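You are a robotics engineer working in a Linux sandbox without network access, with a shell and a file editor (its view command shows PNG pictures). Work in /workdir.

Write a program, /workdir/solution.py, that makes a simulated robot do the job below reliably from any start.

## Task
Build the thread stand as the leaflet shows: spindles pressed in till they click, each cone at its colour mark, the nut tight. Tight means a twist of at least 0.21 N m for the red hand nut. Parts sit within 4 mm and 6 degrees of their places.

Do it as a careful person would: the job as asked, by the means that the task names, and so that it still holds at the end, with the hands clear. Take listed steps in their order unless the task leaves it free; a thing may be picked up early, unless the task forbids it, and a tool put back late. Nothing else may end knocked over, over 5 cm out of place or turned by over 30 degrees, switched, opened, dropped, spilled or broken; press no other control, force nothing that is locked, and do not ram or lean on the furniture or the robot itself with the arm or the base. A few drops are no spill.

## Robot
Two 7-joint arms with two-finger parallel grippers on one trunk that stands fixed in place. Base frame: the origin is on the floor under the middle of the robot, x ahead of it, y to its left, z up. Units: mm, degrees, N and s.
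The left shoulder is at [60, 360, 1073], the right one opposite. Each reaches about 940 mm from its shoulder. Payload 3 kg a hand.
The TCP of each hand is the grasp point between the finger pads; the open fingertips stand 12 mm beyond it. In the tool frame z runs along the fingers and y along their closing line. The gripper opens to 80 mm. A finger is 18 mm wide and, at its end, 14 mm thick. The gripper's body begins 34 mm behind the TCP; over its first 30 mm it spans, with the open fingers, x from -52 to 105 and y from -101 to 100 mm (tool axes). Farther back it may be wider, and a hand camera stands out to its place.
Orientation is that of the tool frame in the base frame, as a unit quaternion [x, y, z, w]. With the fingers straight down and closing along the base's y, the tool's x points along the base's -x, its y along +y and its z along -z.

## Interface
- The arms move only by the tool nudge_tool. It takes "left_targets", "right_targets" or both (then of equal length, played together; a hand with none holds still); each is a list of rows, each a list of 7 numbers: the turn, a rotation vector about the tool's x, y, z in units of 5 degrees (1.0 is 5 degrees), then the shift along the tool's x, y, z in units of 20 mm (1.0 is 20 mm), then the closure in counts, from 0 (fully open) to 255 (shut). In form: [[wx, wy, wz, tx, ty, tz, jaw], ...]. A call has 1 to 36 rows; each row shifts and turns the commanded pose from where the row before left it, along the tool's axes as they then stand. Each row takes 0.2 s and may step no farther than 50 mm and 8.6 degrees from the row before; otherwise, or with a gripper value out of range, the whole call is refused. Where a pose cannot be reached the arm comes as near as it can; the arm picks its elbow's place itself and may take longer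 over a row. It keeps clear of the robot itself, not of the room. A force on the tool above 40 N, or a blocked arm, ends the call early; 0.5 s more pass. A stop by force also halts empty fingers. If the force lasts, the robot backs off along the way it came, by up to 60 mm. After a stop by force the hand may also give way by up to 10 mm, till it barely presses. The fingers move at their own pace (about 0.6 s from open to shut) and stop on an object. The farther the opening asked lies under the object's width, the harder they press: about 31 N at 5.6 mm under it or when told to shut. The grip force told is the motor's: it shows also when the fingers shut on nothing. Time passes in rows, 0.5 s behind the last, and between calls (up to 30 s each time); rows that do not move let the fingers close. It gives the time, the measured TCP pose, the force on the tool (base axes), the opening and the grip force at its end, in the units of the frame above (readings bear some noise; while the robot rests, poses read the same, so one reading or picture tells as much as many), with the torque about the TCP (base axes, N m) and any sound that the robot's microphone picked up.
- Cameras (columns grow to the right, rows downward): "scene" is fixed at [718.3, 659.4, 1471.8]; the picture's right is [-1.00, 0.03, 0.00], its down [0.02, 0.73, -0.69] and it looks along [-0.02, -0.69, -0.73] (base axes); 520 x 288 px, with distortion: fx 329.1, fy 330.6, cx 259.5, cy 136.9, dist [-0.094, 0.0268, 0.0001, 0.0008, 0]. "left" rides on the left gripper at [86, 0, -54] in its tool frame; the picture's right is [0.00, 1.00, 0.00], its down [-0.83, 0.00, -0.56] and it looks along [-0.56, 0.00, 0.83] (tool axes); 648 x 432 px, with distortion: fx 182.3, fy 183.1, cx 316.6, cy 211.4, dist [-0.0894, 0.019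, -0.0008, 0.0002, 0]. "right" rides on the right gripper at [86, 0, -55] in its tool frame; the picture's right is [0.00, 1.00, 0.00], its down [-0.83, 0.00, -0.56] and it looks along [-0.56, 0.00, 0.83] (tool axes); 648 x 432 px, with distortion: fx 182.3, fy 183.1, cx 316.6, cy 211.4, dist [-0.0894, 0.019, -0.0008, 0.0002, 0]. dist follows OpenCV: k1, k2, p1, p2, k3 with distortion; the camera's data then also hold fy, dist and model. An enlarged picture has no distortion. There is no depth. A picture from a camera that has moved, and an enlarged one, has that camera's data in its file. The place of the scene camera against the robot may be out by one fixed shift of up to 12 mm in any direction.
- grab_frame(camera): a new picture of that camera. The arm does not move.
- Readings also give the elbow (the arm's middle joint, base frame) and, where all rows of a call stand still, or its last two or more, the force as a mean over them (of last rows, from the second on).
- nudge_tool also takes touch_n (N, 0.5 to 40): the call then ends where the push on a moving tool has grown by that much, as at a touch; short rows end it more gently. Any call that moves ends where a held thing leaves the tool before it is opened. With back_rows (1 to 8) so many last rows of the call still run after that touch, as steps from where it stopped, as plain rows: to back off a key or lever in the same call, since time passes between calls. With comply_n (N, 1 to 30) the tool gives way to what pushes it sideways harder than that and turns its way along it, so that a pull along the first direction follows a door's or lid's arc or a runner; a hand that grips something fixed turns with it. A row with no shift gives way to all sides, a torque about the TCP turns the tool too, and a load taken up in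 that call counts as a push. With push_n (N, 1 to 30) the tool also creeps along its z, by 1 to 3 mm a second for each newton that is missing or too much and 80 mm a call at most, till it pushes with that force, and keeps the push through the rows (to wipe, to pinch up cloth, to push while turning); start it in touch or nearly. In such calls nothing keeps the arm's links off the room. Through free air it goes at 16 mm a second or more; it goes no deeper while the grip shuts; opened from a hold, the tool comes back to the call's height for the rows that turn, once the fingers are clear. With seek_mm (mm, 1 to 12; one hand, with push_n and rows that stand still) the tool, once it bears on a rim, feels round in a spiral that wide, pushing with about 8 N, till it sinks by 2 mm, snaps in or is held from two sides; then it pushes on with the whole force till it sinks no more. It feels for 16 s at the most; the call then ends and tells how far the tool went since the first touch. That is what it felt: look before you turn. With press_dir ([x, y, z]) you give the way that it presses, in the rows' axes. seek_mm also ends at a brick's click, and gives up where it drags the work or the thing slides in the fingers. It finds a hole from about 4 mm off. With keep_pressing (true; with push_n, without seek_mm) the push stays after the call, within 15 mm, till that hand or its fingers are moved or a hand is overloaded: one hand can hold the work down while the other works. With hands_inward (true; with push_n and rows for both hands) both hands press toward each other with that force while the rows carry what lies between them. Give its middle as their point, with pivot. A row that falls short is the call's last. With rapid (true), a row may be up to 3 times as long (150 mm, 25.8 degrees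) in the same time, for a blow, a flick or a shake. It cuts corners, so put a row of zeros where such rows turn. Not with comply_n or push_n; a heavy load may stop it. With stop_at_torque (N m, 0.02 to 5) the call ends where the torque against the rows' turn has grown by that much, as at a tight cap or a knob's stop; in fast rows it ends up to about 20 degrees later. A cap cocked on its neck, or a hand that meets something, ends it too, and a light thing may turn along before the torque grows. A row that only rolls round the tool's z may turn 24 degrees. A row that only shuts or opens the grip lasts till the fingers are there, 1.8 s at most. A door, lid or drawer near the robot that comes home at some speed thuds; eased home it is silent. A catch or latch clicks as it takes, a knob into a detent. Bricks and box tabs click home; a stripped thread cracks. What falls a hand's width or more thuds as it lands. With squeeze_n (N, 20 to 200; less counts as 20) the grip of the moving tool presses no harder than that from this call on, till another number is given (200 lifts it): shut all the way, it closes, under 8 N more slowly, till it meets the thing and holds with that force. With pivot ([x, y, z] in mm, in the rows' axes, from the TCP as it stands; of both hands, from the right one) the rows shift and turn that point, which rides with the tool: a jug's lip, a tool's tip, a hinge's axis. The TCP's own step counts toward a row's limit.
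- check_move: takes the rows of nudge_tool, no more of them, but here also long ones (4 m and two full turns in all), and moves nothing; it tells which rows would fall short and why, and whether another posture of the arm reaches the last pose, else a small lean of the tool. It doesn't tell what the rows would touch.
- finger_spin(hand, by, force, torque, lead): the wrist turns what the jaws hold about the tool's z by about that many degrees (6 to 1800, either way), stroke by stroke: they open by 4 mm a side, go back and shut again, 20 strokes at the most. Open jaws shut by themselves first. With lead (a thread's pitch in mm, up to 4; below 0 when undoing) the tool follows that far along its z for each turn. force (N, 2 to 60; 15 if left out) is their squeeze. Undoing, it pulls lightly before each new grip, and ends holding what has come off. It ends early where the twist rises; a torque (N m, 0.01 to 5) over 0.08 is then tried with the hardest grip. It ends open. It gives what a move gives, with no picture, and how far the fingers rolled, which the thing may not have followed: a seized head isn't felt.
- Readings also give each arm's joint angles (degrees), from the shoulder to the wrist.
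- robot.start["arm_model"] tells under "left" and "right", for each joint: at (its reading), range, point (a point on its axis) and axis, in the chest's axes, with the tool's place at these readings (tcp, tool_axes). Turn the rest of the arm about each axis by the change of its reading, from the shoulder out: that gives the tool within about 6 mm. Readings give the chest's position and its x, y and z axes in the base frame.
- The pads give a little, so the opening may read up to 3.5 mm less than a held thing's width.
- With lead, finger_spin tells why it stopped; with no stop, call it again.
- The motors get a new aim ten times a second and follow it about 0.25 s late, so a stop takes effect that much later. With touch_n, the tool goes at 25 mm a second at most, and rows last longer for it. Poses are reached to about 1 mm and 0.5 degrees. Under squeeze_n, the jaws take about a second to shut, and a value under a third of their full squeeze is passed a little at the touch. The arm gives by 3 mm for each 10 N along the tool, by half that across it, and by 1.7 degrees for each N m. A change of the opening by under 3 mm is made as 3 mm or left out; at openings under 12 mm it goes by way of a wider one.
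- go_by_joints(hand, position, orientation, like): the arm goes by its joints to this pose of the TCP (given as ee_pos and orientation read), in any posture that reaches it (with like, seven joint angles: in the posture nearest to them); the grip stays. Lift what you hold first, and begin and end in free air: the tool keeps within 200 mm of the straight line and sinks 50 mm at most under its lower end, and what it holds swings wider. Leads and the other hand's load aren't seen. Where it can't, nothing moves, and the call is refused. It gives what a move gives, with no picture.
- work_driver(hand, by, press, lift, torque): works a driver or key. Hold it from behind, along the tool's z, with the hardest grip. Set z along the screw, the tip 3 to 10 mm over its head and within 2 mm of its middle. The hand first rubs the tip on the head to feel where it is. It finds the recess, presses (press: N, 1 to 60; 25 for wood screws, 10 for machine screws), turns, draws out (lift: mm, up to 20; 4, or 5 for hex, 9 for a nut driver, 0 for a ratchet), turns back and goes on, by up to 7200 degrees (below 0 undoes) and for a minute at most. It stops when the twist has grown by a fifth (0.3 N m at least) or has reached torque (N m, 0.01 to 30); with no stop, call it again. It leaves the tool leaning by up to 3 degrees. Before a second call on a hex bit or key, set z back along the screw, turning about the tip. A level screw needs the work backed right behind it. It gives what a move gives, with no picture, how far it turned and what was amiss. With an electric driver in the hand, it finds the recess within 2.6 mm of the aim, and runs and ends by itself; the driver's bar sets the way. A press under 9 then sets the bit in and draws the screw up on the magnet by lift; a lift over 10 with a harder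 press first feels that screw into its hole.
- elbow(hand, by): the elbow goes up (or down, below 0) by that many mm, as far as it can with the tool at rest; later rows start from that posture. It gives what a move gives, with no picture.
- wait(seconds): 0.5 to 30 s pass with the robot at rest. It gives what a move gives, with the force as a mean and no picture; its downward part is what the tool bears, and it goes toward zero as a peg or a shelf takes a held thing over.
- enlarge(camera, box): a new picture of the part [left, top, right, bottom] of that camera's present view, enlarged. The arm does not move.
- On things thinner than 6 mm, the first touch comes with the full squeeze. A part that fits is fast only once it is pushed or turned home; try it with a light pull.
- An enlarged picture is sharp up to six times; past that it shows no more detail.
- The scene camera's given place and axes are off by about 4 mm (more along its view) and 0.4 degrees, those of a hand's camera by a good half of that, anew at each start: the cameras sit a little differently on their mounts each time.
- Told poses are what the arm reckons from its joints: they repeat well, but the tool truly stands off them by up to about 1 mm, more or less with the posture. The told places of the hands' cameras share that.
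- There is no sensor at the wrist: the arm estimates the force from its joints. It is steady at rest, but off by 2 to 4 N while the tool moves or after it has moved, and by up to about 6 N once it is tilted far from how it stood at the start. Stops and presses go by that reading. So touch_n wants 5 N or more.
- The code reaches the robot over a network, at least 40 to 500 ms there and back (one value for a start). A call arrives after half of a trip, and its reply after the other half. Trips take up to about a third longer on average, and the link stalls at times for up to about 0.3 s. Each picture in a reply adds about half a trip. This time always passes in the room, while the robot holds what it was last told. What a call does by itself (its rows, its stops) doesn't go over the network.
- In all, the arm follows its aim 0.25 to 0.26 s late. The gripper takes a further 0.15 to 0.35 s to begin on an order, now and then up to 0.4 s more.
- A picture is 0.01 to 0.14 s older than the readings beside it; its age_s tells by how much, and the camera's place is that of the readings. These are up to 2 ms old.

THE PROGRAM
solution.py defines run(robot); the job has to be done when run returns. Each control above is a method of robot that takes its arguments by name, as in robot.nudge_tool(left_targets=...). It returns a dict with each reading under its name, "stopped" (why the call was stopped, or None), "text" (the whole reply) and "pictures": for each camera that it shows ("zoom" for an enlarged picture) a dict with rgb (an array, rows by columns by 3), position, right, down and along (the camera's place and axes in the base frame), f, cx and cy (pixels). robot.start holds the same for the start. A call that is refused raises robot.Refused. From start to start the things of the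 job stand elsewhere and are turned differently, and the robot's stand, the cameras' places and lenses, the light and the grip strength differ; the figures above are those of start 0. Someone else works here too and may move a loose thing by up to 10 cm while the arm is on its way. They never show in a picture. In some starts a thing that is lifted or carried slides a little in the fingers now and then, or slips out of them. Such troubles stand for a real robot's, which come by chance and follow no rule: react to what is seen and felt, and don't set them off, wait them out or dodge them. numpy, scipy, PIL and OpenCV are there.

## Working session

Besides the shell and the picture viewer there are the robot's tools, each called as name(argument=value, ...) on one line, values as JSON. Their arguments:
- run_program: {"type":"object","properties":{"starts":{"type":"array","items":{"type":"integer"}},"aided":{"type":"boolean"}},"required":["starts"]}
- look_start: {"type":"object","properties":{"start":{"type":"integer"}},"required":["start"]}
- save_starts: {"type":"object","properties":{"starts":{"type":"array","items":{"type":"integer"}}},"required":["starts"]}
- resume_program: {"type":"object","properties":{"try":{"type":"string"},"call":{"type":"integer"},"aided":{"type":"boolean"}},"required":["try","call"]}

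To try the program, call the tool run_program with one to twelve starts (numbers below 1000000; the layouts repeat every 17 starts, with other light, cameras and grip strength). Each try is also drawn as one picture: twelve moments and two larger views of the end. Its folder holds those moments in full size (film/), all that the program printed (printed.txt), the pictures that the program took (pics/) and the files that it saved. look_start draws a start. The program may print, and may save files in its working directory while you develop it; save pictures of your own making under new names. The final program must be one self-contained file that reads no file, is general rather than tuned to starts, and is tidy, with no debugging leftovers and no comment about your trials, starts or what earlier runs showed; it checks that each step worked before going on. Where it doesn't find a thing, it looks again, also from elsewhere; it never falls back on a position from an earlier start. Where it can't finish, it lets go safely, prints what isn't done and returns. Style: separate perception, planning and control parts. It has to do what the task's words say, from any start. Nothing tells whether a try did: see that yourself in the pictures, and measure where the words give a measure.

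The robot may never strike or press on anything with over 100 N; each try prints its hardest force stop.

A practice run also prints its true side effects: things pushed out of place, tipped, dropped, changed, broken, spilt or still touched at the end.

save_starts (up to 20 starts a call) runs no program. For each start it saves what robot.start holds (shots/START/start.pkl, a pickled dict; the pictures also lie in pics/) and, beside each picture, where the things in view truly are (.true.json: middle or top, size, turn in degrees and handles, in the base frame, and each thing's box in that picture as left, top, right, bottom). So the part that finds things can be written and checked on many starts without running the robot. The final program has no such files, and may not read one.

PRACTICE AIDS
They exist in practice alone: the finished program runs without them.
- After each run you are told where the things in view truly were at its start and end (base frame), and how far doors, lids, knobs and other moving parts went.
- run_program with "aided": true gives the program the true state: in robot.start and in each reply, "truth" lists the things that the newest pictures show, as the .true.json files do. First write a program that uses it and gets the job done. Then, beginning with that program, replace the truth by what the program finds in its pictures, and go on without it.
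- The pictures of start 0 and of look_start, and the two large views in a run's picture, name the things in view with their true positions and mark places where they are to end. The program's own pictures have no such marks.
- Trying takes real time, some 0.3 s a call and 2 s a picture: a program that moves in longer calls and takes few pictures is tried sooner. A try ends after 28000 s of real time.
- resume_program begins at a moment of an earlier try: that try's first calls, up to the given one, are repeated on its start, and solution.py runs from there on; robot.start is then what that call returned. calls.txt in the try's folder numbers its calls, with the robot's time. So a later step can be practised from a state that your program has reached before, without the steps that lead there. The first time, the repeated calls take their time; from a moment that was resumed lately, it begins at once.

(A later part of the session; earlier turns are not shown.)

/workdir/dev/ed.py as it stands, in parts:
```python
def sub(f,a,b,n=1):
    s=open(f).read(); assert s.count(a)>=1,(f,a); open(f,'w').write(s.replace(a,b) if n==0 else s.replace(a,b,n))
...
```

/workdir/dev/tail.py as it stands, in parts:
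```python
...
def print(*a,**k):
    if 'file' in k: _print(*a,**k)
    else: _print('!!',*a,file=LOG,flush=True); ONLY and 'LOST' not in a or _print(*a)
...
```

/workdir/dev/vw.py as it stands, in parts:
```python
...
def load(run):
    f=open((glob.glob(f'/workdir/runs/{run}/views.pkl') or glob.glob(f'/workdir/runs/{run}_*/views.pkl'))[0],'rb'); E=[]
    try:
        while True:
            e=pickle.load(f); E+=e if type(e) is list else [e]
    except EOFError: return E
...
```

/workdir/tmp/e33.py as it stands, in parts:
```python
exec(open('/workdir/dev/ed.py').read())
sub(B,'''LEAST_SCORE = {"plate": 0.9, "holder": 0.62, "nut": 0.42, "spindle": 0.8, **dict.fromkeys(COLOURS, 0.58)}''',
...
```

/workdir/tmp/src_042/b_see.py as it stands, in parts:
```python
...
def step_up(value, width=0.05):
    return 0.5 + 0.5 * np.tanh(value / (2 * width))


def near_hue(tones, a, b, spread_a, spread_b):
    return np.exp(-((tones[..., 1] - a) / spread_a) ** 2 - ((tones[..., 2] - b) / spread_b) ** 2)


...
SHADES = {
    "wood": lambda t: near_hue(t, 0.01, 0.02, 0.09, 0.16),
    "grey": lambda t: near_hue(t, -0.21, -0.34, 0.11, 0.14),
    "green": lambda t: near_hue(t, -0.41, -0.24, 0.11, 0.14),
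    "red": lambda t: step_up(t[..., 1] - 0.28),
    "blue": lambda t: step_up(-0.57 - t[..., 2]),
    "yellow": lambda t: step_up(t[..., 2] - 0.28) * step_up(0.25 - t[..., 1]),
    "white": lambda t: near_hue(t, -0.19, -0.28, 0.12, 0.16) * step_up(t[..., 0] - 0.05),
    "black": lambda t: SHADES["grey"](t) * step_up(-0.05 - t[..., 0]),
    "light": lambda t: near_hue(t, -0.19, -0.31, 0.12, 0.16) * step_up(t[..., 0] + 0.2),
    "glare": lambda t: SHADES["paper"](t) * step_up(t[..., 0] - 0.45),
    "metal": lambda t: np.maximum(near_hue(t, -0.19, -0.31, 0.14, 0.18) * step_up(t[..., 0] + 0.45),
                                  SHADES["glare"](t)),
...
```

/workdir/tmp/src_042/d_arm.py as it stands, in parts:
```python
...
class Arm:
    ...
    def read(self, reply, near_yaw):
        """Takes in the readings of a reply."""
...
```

```bash
cd /workdir; sed -n 251,563p src/e_job.py; cat tmp/q9_?.log | tail -3
```

```text
            arm.rise(30.0)
            raise Trouble(f"the fingers did not close on the {hold.thing.name}")
        arm.hold, arm.clicked = hold, False

    def take(self, arm, thing, pose):
        """Grips an upright part. A rod that leans in the rack still has its foot in the hole."""
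        self.descend(arm, pose)
        hole, width = self.scene.hole_of(thing), HANDLING[thing.kind].width
        foot = hole.place if hole and apart(hole.place, thing.place) > 5 else thing.place
        slant = np.degrees((thing.place - foot) @ heading(pose[3]) / HEIGHT[thing.kind])
        hold = Hold(thing, pose, arm.in_tool(foot) * (1, 0, 1), arm.pose[4] + slant, thing.yaw - pose[3])
        self.close(arm, hold, width - 4.5, width + 4.5)

    def take_dropped(self, arm, transfer):
        """Grips a fallen or tumbled part, and notes the hold as it will be when the part is put down."""
        thing, pose, part = transfer.thing, transfer.pick, transfer.goal.thing
        arm.grip(transfer.opening)
        hover = shifted(pose, 20 * UP)
        hover[2] = safe_height(self.scene, arm.linkage, hover[None], arm.opening, doubt=0.0)
        self.travel(arm, hover)
        self.scene.fallen.remove(thing)
        radius, taper = TAPERS[thing.part]
        tumbled = thing.kind.startswith("tumbled")
        self.descend(arm, pose, 6.0 if radius < 10 else 3.0 * tumbled)
        if tumbled:
            level, middle = attitude(transfer.release).inv(), thing.point(z=HEIGHT[thing.kind] / 2)
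            foot = arm.in_tool(middle) * (1, 0, 1) - level.apply(HEIGHT[thing.kind] / 2 * UP)
            hold = Hold(part, pose, foot, transfer.release[4])
        elif part.kind == thing.kind:
            foot = arm.in_tool(transfer.grip.place(pose)) * (1, 0, 1)
            hold = Hold(part, pose, foot, arm.pose[4], part.yaw - transfer.release[3])
        else:
            foot = thing.point(-HEIGHT[thing.part] / 2, 0.0, radius)
            hold = Hold(part, pose, arm.in_tool(foot) * (1, 0, 1), arm.pose[4] + 90 + taper)
        self.close(arm, hold, 1.1 * radius, arm.opening - 7)

    # -------------------------------------------------------------- putting
    def check_hold(self, arm, to_foot):
        """Measures anew where the part sits in the fingers."""
        hold = arm.hold
        kind, upright = hold.thing.kind, attitude((0, 0, 0, 0, hold.lean))
        expected = Thing(kind, upright.apply(hold.foot), hold.turn)
        sinks = (0, 12, 24, 36) if HEIGHT[kind] > 50 else (3,)
        foot = (arm.sight_held(expected, hold.lean, 8.0, sinks) or expected).place
        if (to_foot or apart(foot, expected.place) > 3) and f"{kind} foot" in OUTLINES:
            end = arm.sight_held(Thing(f"{kind} foot", foot), hold.lean, 6.0)
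            if end:
                hold.lean -= np.degrees((end.place[0] - foot[0]) / HEIGHT[kind])
                foot = end.place
        hold.foot = upright.inv().apply(foot)

    def aim(self, arm, transfer, closely):
        """Brings the part beside its goal, and measures both the goal and the hold from there."""
        goal, hold, yaw = transfer.goal, arm.hold, transfer.release[3]
        kind, place = goal.thing.kind, goal.thing.place
        aside = (-28, 28 * np.sign(heading(yaw)[1])) if kind == "bar" else (-SHAPES[kind][0][4] - 22, 0)
        aside = turned((*aside, 0), yaw) * bool(goal.guide and hold.in_sight)
        pose = hold.pose(np.r_[place[:2], goal.mouth + 12 + sag(kind)] + aside, yaw)
        pose[2] = safe_height(self.scene, arm.linkage, pose[None], arm.gap, hold.cargo(), 0.0)
        self.travel(arm, pose)
        if hold.in_sight:
            self.check_hold(arm, closely or kind == "mast")
            seen = arm.sight(goal.guide, 9.0) if goal.guide else goal.thing
            if not seen:
                raise Trouble(f"the place for the {kind} is not where it was")
            place[:2] = seen.place[:2]

    def put(self, arm, transfer):
        """Carries the held part to its goal and lowers it, feeling round where it does not go in."""
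        goal, hold, yaw = transfer.goal, arm.hold, transfer.release[3]
        part = goal.thing
        lowest = transfer.release[2] - transfer.grip.above
        enough = goal.mouth - 2.5 if part.kind == "nut" else lowest + 3

        def pose(height, offset=(0.0, 0.0)):
            return hold.pose(np.r_[part.place[:2] + turned((*offset, 0), yaw)[:2], height], yaw)

        arm.rise(45.0 if hold.thing.place[2] > TABLE + 1 else 10.0, pace=6.0)
        for round_, offsets in enumerate(PROBES):
            self.aim(arm, transfer, round_ > 0)
            arm.move(pose(max(goal.mouth + 12, arm.locate(hold.foot)[2])), rest=0)
            for offset in offsets:
                arm.settle(pose(max(goal.mouth, lowest) + (5 if goal.guide else 20), offset), hold.foot)
                arm.lower(pose(lowest - 3 * (lowest < part.place[2] + 0.5))[2])
                if not goal.guide or arm.locate(hold.foot)[2] < enough:
                    return
                arm.rise(goal.mouth + 5 - arm.locate(hold.foot)[2])
        raise Trouble(f"the {part.kind} does not go in")

    def let_go(self, arm, part, clear=TABLE):
        """Opens the fingers, rises over the height clear, and brings the camera over the part."""
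        arm.hold = None
        arm.grip(HANDLING[part.part].opening + 10 * (part.kind != part.part))
        height = max(clear, part.place[2] + HEIGHT[part.kind], arm.pose[2] - 20) + FINGERTIP_DROP + 14
        usual = 15 < arm.wanted[4] < 60
        stops = np.array([arm.wanted, overhead(part.place, height, *arm.wanted[3:]) if usual else arm.wanted])
        stops[:, 2] = height
        stops[:, 2] = safe_height(self.scene, arm.linkage, stops, arm.opening, extra=[part])
        arm.move(*stops, pace=14.0)
        if not usual:
            self.travel(arm, plan_look(arm.linkage, part.place, stops[0, 2] + 20), [part])

    def press_home(self, arm):
        """Pushes the held spindle down, a little harder each time. Returns whether it clicked."""
        start, pose = arm.pose, arm.wanted
        while not arm.clicked and arm.force[2] < 32 and pose[2] > start[2] - 40:
            pose = shifted(pose, np.r_[0.6 * (start - arm.pose)[:2], -3.0])
            arm.follow(pose, pace=1.5)
        arm.follow(np.r_[start[:2], arm.pose[2], arm.wanted[3:]], pace=4.0)
        return arm.clicked

    def tighten(self, arm):
        """Turns the held nut down stroke by stroke, till the pads slip on it with twist to spare.

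        The twist of slipping pads swings with the nut's twelve flats, so the strokes end at three angles.
        """
        hold, axis = arm.hold, self.scene.goal("nut", 0.0).thing.place
        yaws = arm.pose[3] + np.arange(-100, 101, 5.0)
        first, last = stroke_range(arm.linkage, np.array([hold.pose(axis + 8 * UP, yaw) for yaw in yaws]))
        height, turns, twists = arm.locate(hold.foot)[2] - axis[2], 0.0, []
        arm.hold = None
        while turns < THREAD_TURNS + 3.5 and len(twists) < 80:
            end = yaws[first] + 10 * (len(twists) % 3)
            stroke = np.linspace(arm.wanted[3], end, int(abs(arm.wanted[3] - end) / 8) + 2)
            place = axis + (height - 2.5 * (turns < 1.4)) * UP
            arm.play(np.array([hold.pose(place, yaw) for yaw in stroke]), rest=1)
            loaded, turns = arm.twist, turns + (stroke[0] - arm.pose[3]) / 360
            arm.grip(HANDLING["nut"].opening)
            twists.append(loaded - arm.twist)
            if turns > THREAD_TURNS + 0.6 and sorted(twists[-6:])[-2] > 1.3 * TIGHT:
                break
            height = 3.5 if turns < 1.4 else 1.0
            arm.move(hold.pose(axis + height * UP, yaws[last]), turn_pace=8.4, rest=0)
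            arm.grip(0.0)
        return max(twists[-9:]) >= TIGHT

    def straighten(self, arm, grip, nut):
        """Turns mast and bar back within the play of the socket, which tightening has taken up.

        It stops a little short of straight, so as not to load the nut in the way that undoes it.
        """
        axis, bar = self.scene.goal("nut", 0.0).thing.place, self.scene.goal("bar", 0.0).thing
        for _ in range(3):
            bar.place[:2] = nut.place[:2]
            seen = arm.sight(bar, 4.0, behind=[nut], turn=9.0)
            skew = wrap(seen.yaw - bar.yaw, 180) if seen else 0.0
            if abs(skew) < 3.2 and apart(nut.place, axis) < 2.5:
                return
            nut.place[2] = axis[2]
            pose = grip.pose(nut.place, arm.linkage.azimuth(axis))
            self.take(arm, nut, pose)
            hold, arm.hold, nut.place = arm.hold, None, axis.copy()
            arm.follow(hold.pose(axis, pose[3] - np.clip(skew + 1.5, -4, 4)), pace=1.0, turn_pace=1.0, rest=3)
            self.let_go(arm, nut)
            nut = self.sight_placed(arm, nut) or nut

    def finish(self, arm, transfer, final):
        """Makes the part fast where that is called for, lets it go and checks that it is in its place."""
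        part, fast = transfer.goal.thing, True
        if final and part.kind == "spindle":
            fast, part.place[2] = self.press_home(arm), TABLE + SPINDLE_HOME
        if final and part.kind == "nut":
            fast = self.tighten(arm)
        self.let_go(arm, part, transfer.goal.mouth)
        seen = self.sight_placed(arm, part)
        if not seen:
            raise Trouble(f"the {part.name} is not where it was put")
        if not fast or seen.place[2] > part.place[2] + 4:
            raise Trouble(f"the {part.name} is not fast yet")
        if final and part.kind == "nut":
            self.straighten(arm, transfer.grip, seen)
        (self.scene.fitted if final else self.scene.loose).append(part)

    # -------------------------------------------------------------- the steps
    def rescue(self, thing):
        """Stands a fallen part up, or lays it where that can be done. Returns whether a hand could."""
        scene = self.scene
        scene.fallen.remove(thing)
        thing = self.examine_dropped(thing)
        if not thing:
            raise Trouble("the fallen part is no longer where it was")
        transfer = plan_rescue(scene, self.linkages, thing)
        if not transfer:
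            return False
        arm, part = self.use(transfer.grip.side), transfer.goal.thing
        part.colour = thing.colour
        self.take_dropped(arm, transfer)
        self.put(arm, transfer)
        if part.kind == thing.kind:
            self.let_go(arm, part)
            self.examine_dropped(part)
        else:
            self.finish(arm, transfer, False)
        return True

    def attempt(self, goal):
        """Moves one part, to its goal or on the way there."""
        scene, kind, colour = self.scene, goal.thing.kind, goal.thing.colour
        if any(self.rescue(thing) for thing in scene.dropped(kind, colour)):
            return
        things = scene.parts(kind, colour)
        there = [thing for thing in things if apart(thing.place, goal.thing.place) < 10]
        strays = [thing for thing in things if kind in ROD_TOPS and not scene.hole_of(thing)]
        transfer = (plan_next(scene, self.linkages, there or strays, goal)
                    or plan_next(scene, self.linkages, things, goal))
        for thing in things + scene.dropped(kind, colour):
            transfer = transfer or plan_clearing(scene, self.linkages, thing, goal)
        if not transfer:
            for thing in things if kind in TILTS else ():
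                scene.doubt(thing)
            raise Trouble(f"no {goal.thing.name} is to be had")
        arm = self.use(transfer.grip.side)
        transfer.goal.thing.colour = transfer.thing.colour
        self.pick(arm, transfer)
        self.underway = transfer.goal is goal
        if not (there and self.underway):
            self.put(arm, transfer)
        self.finish(arm, transfer, self.underway)

    def put_back(self, arm):
        """Sets a squat part on the free table, where it comes to lie flat, and any other where it was.

        A hand that could reach no farther first goes back the way it came.
        """
        hold = arm.hold
        if len(arm.way_back):
            arm.move(*arm.way_back)
        if np.abs(np.delete(arm.pose - hold.origin, 2)).max() > 3:
            spare = hold.thing.kind in TILTS and plan_set_down(self.scene, arm.linkage, hold)
            if spare:
                hold.thing.place, hold.origin = spare
            pose = hold.origin.copy()
            pose[2] = safe_height(self.scene, arm.linkage, pose[None], arm.gap, hold.cargo(), 0.0)
            self.travel(arm, pose)
        arm.lower(hold.origin[2] - 2)
        self.let_go(arm, hold.thing)
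        if hold.in_sight:
            self.scene.loose.append(hold.thing)

    def free_hand(self, arm):
        """Takes back what the hand still holds, and opens it."""
        if arm.hold and arm.gap > 4:
            self.put_back(arm)
        arm.hold = None
        arm.grip(min(max(arm.opening, arm.gap + 14), 80.0))

    def recover(self, goal):
        """Frees the hands after a mishap, and finds out where the part and the base are now."""
        scene, part, views = self.scene, goal.thing, []
        for arm in [arm for arm in self.arms.values() if arm.hold or arm.opening == 0]:
            self.free_hand(arm)
            views.append(self.look_at(arm, arm.pose[:3], max(arm.pose[2], 1010.0), 300.0))
        if self.underway:
            arm = self.nearer_arm(part.place)
            views.append(self.look_at(arm, scene.base.place, 1030.0))
            self.locate_base(views[-1:])
            top = max(goal.mouth, part.place[2] + HEIGHT[part.kind], TABLE + 150)
            self.travel(arm, plan_look(arm.linkage, part.place, top + 35))
            if self.sight_placed(arm, part):
                (scene.loose if part.kind in ("spindle", "nut") else scene.fitted).append(part)
            self.underway = False
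        self.search(part.kind, part.colour, views)

    def fit(self, kind, station=0.0, colour=""):
        """Fits one part. It gives up once the same trouble keeps coming back."""
        scene, count, troubles, troubled = self.scene, len(self.scene.fitted), [], False
        for _ in range(TRIES):
            try:
                if troubled:
                    self.recover(scene.goal(kind, station, colour))
                troubled = False
                if len(scene.fitted) == count:
                    self.attempt(scene.goal(kind, station, colour))
            except (Trouble, self.robot.Refused) as trouble:
                troubled, troubles = True, [*troubles, str(trouble)]
                if troubles.count(str(trouble)) > REPEATS:
                    raise Lost(trouble) from None
                print(f"Trying again: {trouble}.")
            if len(scene.fitted) > count and not troubled:
                self.underway = False
                return
        raise Lost(f"the {scene.goal(kind, station, colour).thing.name} could not be fitted")

    def steps(self):
        """The kind, station and colour of each part, in the leaflet's order."""
        cones = sorted(self.scene.marks.items(), key=lambda mark: mark[1])
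        return [*((kind, station) for kind in ("spindle", "plate", "holder") for station in STATIONS),
                *(("cone", station, colour) for colour, station in cones),
                ("mast",), ("bar",), ("nut",)]

    def withdraw(self):
        """Sets down whatever is still held, and takes the hands clear of the work."""
        for arm in sorted(self.arms.values(), key=lambda arm: arm.opening):
            try:
                if arm.hold or arm.opening == 0:
                    self.insist(self.free_hand, arm)
                self.insist(self.park, arm)
            except (Trouble, self.robot.Refused) as trouble:
                print(f"The {arm.side} hand could not be taken clear: {trouble}.")


def run(robot):
    """Builds the stand, takes the hands clear and tells what, if anything, is left undone."""
    builder = Builder(robot)
    try:
        builder.get_ready()
        for step in builder.steps():
            builder.fit(*step)
    except Exception as reason:
        print(f"Giving up: {reason}.")
    builder.withdraw()
    missing = builder.scene.still_to_fit()
    print(f"Not fitted: {', '.join(missing)}." if missing else "The thread stand is built.")
21 18.748952627182007
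41 34.95056223869324
61 51.790772676467896
```

```bash
cd /workdir; sleep 330; tail -n 2 tmp/q9_?.log
```

```text
==> tmp/q9_0.log <==
440 380.37571024894714
460 396.3126382827759

==> tmp/q9_1.log <==
421 376.38119196891785
441 392.8273320198059
```

```bash
cd /workdir; sleep 85; tail -n 1 tmp/q9_?.log; cat > tmp/q10.py <<'EOF'
import pickle, numpy as np
R=sum((pickle.load(open(f'/workdir/tmp/q9_{k}.pkl','rb')) for k in (0,1)),[])
for n in sorted({r[0] for r in R}):
    T=[r for r in R if r[0]==n and r[3]]; F=[r for r in R if r[0]==n and not r[3] and r[5]>=0.64]
    print(n,len(T),'true pct',np.percentile([r[4] for r in T],[0,2,5,10,25,50]).round(2),'q pct',np.percentile([r[5] for r in T if r[4]],[0,2,5,10,25,50]).round(2))
    print('    lookout min',sorted((round(r[4],2),round(r[5],2),r[1]) for r in T if r[2]==2)[:5])
    print('    84:',[(round(r[4],2),round(r[5],2)) for r in T if r[1].endswith('t84')])
    print('    false',[(round(r[4],2),round(r[5],2),r[1][4:],r[2]) for r in sorted(F,key=lambda r:-r[4])[:10]])
    print('    false by q',[(round(r[4],2),round(r[5],2),r[1][4:],r[2]) for r in sorted(F,key=lambda r:-r[5])[:10]])
EOF
python3 tmp/q10.py
```

```text
==> tmp/q9_0.log <==
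done

==> tmp/q9_1.log <==
done
v0 280 true pct [0.   0.   0.   0.   0.5  0.73] q pct [0.23 0.37 0.41 0.69 0.75 0.78]
    lookout min [(0.38, 0.23, '025_start27'), (0.39, 0.42, '032_start10'), (0.48, 0.83, '042_start84'), (0.61, 0.76, '038_start75'), (0.64, 0.81, '036_start66')]
    84: [(0.5, 0.84), (0.53, 0.79), (0.39, 0.57), (0, 0), (0.48, 0.83), (0.36, 0.85), (0.52, 0.84), (0.38, 0.84), (0.45, 0.78)]
    false [(0.54, 0.67, 'start13', 31), (0.54, 0.65, 'start6', 36), (0.54, 0.71, 'start72', 4), (0.54, 0.67, 'start1', 4), (0.53, 0.64, 'start6', 36), (0.53, 0.65, 'start74', 31), (0.53, 0.64, 'start74', 31), (0.53, 0.65, 'start70', 2), (0.53, 0.65, 'start48', 86), (0.52, 0.67, 'start4', 36)]
    false by q [(0.48, 0.82, 'start68', 31), (0.49, 0.82, 'start0', 31), (0.51, 0.79, 'start63', 26), (0.52, 0.72, 'start21', 4), (0.39, 0.72, 'start19', 4), (0.48, 0.72, 'start89', 4), (0.54, 0.71, 'start72', 4), (0.48, 0.71, 'start2', 2), (0.5, 0.71, 'start19', 66), (0.48, 0.71, 'start55', 4)]
v1 281 true pct [0.   0.   0.   0.   0.51 0.73] q pct [0.27 0.36 0.4  0.69 0.75 0.78]
    lookout min [(0.36, 0.29, '026_start21'), (0.37, 0.31, '025_start27'), (0.38, 0.39, '042_start89'), (0.38, 0.42, '032_start10'), (0.39, 0.4, '033_start38')]
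    84: [(0.68, 0.84), (0.59, 0.79), (0, 0), (0.68, 0.83), (0, 0), (0.67, 0.84), (0.39, 0.84), (0.53, 0.78)]
    false [(0.55, 0.71, 'start72', 4), (0.55, 0.65, 'start6', 36), (0.54, 0.67, 'start13', 31), (0.54, 0.67, 'start1', 4), (0.54, 0.64, 'start6', 36), (0.54, 0.72, 'start21', 4), (0.54, 0.65, 'start48', 86), (0.53, 0.72, 'start89', 4), (0.53, 0.65, 'start74', 31), (0.53, 0.64, 'start74', 31)]
    false by q [(0.49, 0.82, 'start68', 31), (0.49, 0.82, 'start0', 31), (0.51, 0.79, 'start63', 26), (0.54, 0.72, 'start21', 4), (0.38, 0.72, 'start19', 4), (0.53, 0.72, 'start89', 4), (0.55, 0.71, 'start72', 4), (0.48, 0.71, 'start2', 2), (0.5, 0.71, 'start19', 66), (0.49, 0.71, 'start55', 4)]
v3 311 true pct [0.   0.   0.   0.39 0.6  0.74] q pct [0.18 0.27 0.34 0.41 0.74 0.77]
    lookout min [(0.38, 0.18, '042_start85'), (0.39, 0.23, '023_start7'), (0.39, 0.25, '030_start4'), (0.4, 0.27, '038_start72'), (0.41, 0.29, '034_start55')]
    84: [(0.72, 0.84), (0.44, 0.8), (0.69, 0.79), (0.62, 0.84), (0.73, 0.83), (0.66, 0.85), (0.71, 0.84), (0.66, 0.84), (0.68, 0.78), (0.37, 0.42)]
    false [(0.63, 0.71, 'start72', 4), (0.62, 0.68, 'start38', 4), (0.62, 0.71, 'start55', 4), (0.62, 0.72, 'start21', 4), (0.61, 0.7, 'start4', 4), (0.61, 0.72, 'start89', 4), (0.6, 0.66, 'start18', 4), (0.6, 0.67, 'start1', 4), (0.59, 0.66, 'start35', 4), (0.59, 0.68, 'start86', 4)]
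    false by q [(0.54, 0.82, 'start68', 31), (0.53, 0.82, 'start0', 31), (0.55, 0.79, 'start63', 26), (0.5, 0.74, 'start2', 2), (0.5, 0.74, 'start36', 40), (0.48, 0.73, 'start19', 2), (0.62, 0.72, 'start21', 4), (0.53, 0.72, 'start19', 2), (0.44, 0.72, 'start19', 4), (0.61, 0.72, 'start89', 4)]
v4 298 true pct [0.   0.   0.   0.25 0.51 0.72] q pct [0.22 0.28 0.35 0.42 0.74 0.77]
    lookout min [(0.37, 0.23, '023_start7'), (0.38, 0.37, '033_start37'), (0.38, 0.39, '030_start4'), (0.39, 0.27, '038_start72'), (0.39, 0.35, '033_start44')]
    84: [(0.7, 0.84), (0.59, 0.79), (0.44, 0.84), (0.71, 0.83), (0.48, 0.85), (0.7, 0.84), (0.5, 0.84), (0.56, 0.78)]
    false [(0.58, 0.71, 'start72', 4), (0.57, 0.72, 'start21', 4), (0.55, 0.72, 'start89', 4), (0.55, 0.67, 'start1', 4), (0.55, 0.68, 'start38', 4), (0.54, 0.66, 'start35', 4), (0.54, 0.68, 'start86', 4), (0.54, 0.66, 'start18', 4), (0.54, 0.7, 'start4', 4), (0.53, 0.71, 'start55', 4)]
    false by q [(0.5, 0.82, 'start68', 31), (0.5, 0.82, 'start0', 31), (0.52, 0.79, 'start63', 26), (0.47, 0.74, 'start2', 2), (0.57, 0.72, 'start21', 4), (0.45, 0.72, 'start19', 2), (0.55, 0.72, 'start89', 4), (0.58, 0.71, 'start72', 4), (0.47, 0.71, 'start2', 2), (0.49, 0.71, 'start19', 66)]
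```

```bash
cd /workdir; cat > tmp/e34.py <<'EOF'
exec(open('/workdir/dev/ed.py').read())
sub(B,'''    "white": lambda t: near_hue(t, -0.19, -0.28, 0.12, 0.16) * step_up(t[..., 0] - 0.05),
''','''    "white": lambda t: np.maximum(near_hue(t, -0.19, -0.28, 0.12, 0.16) * step_up(t[..., 0] - 0.05),
                                  SHADES["glare"](t)),
''')
sub(B,'step_up(t[..., 0] - 0.45),\n    "metal"','step_up(t[..., 0] - 0.3),\n    "metal"')
EOF
python3 tmp/e34.py; sed -n 10,32p src/b_see.py; cat dev/mk.sh; dev/mk.sh; cat tmp/q7.py; cat dev/lost.sh
```

```text
# Tones are log brightness, log red/green and log green/blue, each less that of the table top.
SHADES = {
    "wood": lambda t: near_hue(t, 0.01, 0.02, 0.09, 0.16),
    "grey": lambda t: near_hue(t, -0.21, -0.34, 0.11, 0.14),
    "green": lambda t: near_hue(t, -0.41, -0.24, 0.11, 0.14),
    "red": lambda t: step_up(t[..., 1] - 0.28),
    "blue": lambda t: step_up(-0.57 - t[..., 2]),
    "yellow": lambda t: step_up(t[..., 2] - 0.28) * step_up(0.25 - t[..., 1]),
    "white": lambda t: np.maximum(near_hue(t, -0.19, -0.28, 0.12, 0.16) * step_up(t[..., 0] - 0.05),
                                  SHADES["glare"](t)),
    "black": lambda t: SHADES["grey"](t) * step_up(-0.05 - t[..., 0]),
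    "light": lambda t: near_hue(t, -0.19, -0.31, 0.12, 0.16) * step_up(t[..., 0] + 0.2),
    "glare": lambda t: SHADES["paper"](t) * step_up(t[..., 0] - 0.3),
    "metal": lambda t: np.maximum(near_hue(t, -0.19, -0.31, 0.14, 0.18) * step_up(t[..., 0] + 0.45),
                                  SHADES["glare"](t)),
    "steel": lambda t: near_hue(t, -0.2 - 0.06 * t[..., 0], -0.3, 0.09, 0.2),
    "paper": lambda t: step_up(-0.12 - t[..., 2]),
    "bright": lambda t: np.clip(t[..., 0], -1.0, 0.6),
}


class View:
    """One picture, with the means to look up points of the room in it."""
#!/bin/bash
# usage: mk.sh [RESUME=path] [ONLY=list] [EXTRA=file]   (env)
cd /workdir
cat src/a_head.py src/b_see.py src/c_plan.py src/d_arm.py src/e_job.py > solution.py
if [ -z "$FINAL" ]; then
cat dev/tail.py >> solution.py
echo "RESUME='${RESUME}'; ONLY=[${ONLY}]" >> solution.py
[ -n "$EXTRA" ] && cat $EXTRA >> solution.py
fi
python3 -m py_compile solution.py
exec(open('/workdir/dev/st.py').read())
import json
def shot(n,side):
    s=pickle.load(open(f'/workdir/shots/{n}/start.pkl','rb')); p=s['pictures'][side]
    ax=np.array([p[a] for a in('right','down','along')],float)
    v=View(p,p['position'],ax); w=table_tone(v); v=View(p,p['position'],ax,w); v.rgb=p['rgb']; v.wood=w
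    v.truth=json.load(open(f'/workdir/shots/{n}/pics/000_{side}.true.json'))['things']
    return v
NS=sorted(map(int,os.listdir('/workdir/shots')))
if __name__=='__main__':
    W=[(n,s,shot(n,s).wood) for n in NS for s in('left','right')]
    A=np.array([w[2] for w in W]); print(np.percentile(A,[0,1,5,25,50,75,95,99,100],axis=0).T)
    for k in range(3):
        o=np.argsort(A[:,k]); print(k,'low',[(W[i][0],W[i][1][0],round(float(A[i,k]),2)) for i in o[:5]],'high',[(W[i][0],W[i][1][0],round(float(A[i,k]),2)) for i in o[-8:]])
    o=np.argsort(A[:,0]); o=[i for i in o if W[i][1]=='left']
    sheet([draw(shot(*W[i][:2]),label=str(W[i][0])) for i in o[:2]+o[-4:]],3,520)
#!/bin/bash
# the story of each step that ended LOST
for d in /workdir/runs/$1*; do echo "=== $(basename $d) drops $(grep -c 'NOTE sabotage' $d/log.txt)"
grep -iE "^(====|!!|NOTE|RECOVER|PICK| note)" $d/log.txt | sed -E 's/np.float64\(([-0-9]+)[.0-9]*\)/\1/g; s/Grip\(side=.(.)[a-z]*., lean=([-0-9.]*), behind=([-0-9.]*), above=([0-9.]*)\).*/\1 \2/; s/Trying again: //; s/NOTE //; s/([0-9])\.[0-9]?([] ,])/\1\2/g; s/ +/ /g' | grep -vE "RECOVER \[\]|posture|!! dropped" | awk '/^====/{n=0} {k=$0; sub(/fallen [0-9]+/,"",k); if(!(k in s)||/^====/){b[n++]=$0; s[k]=1}} /LOST/{st=n>'${N:-9}'?n-'${N:-9}':0; print b[0]; for(i=st>1?st:1;i<n;i++) print "  " b[i]; n=0}' | cut -c1-${W:-150}; done
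```

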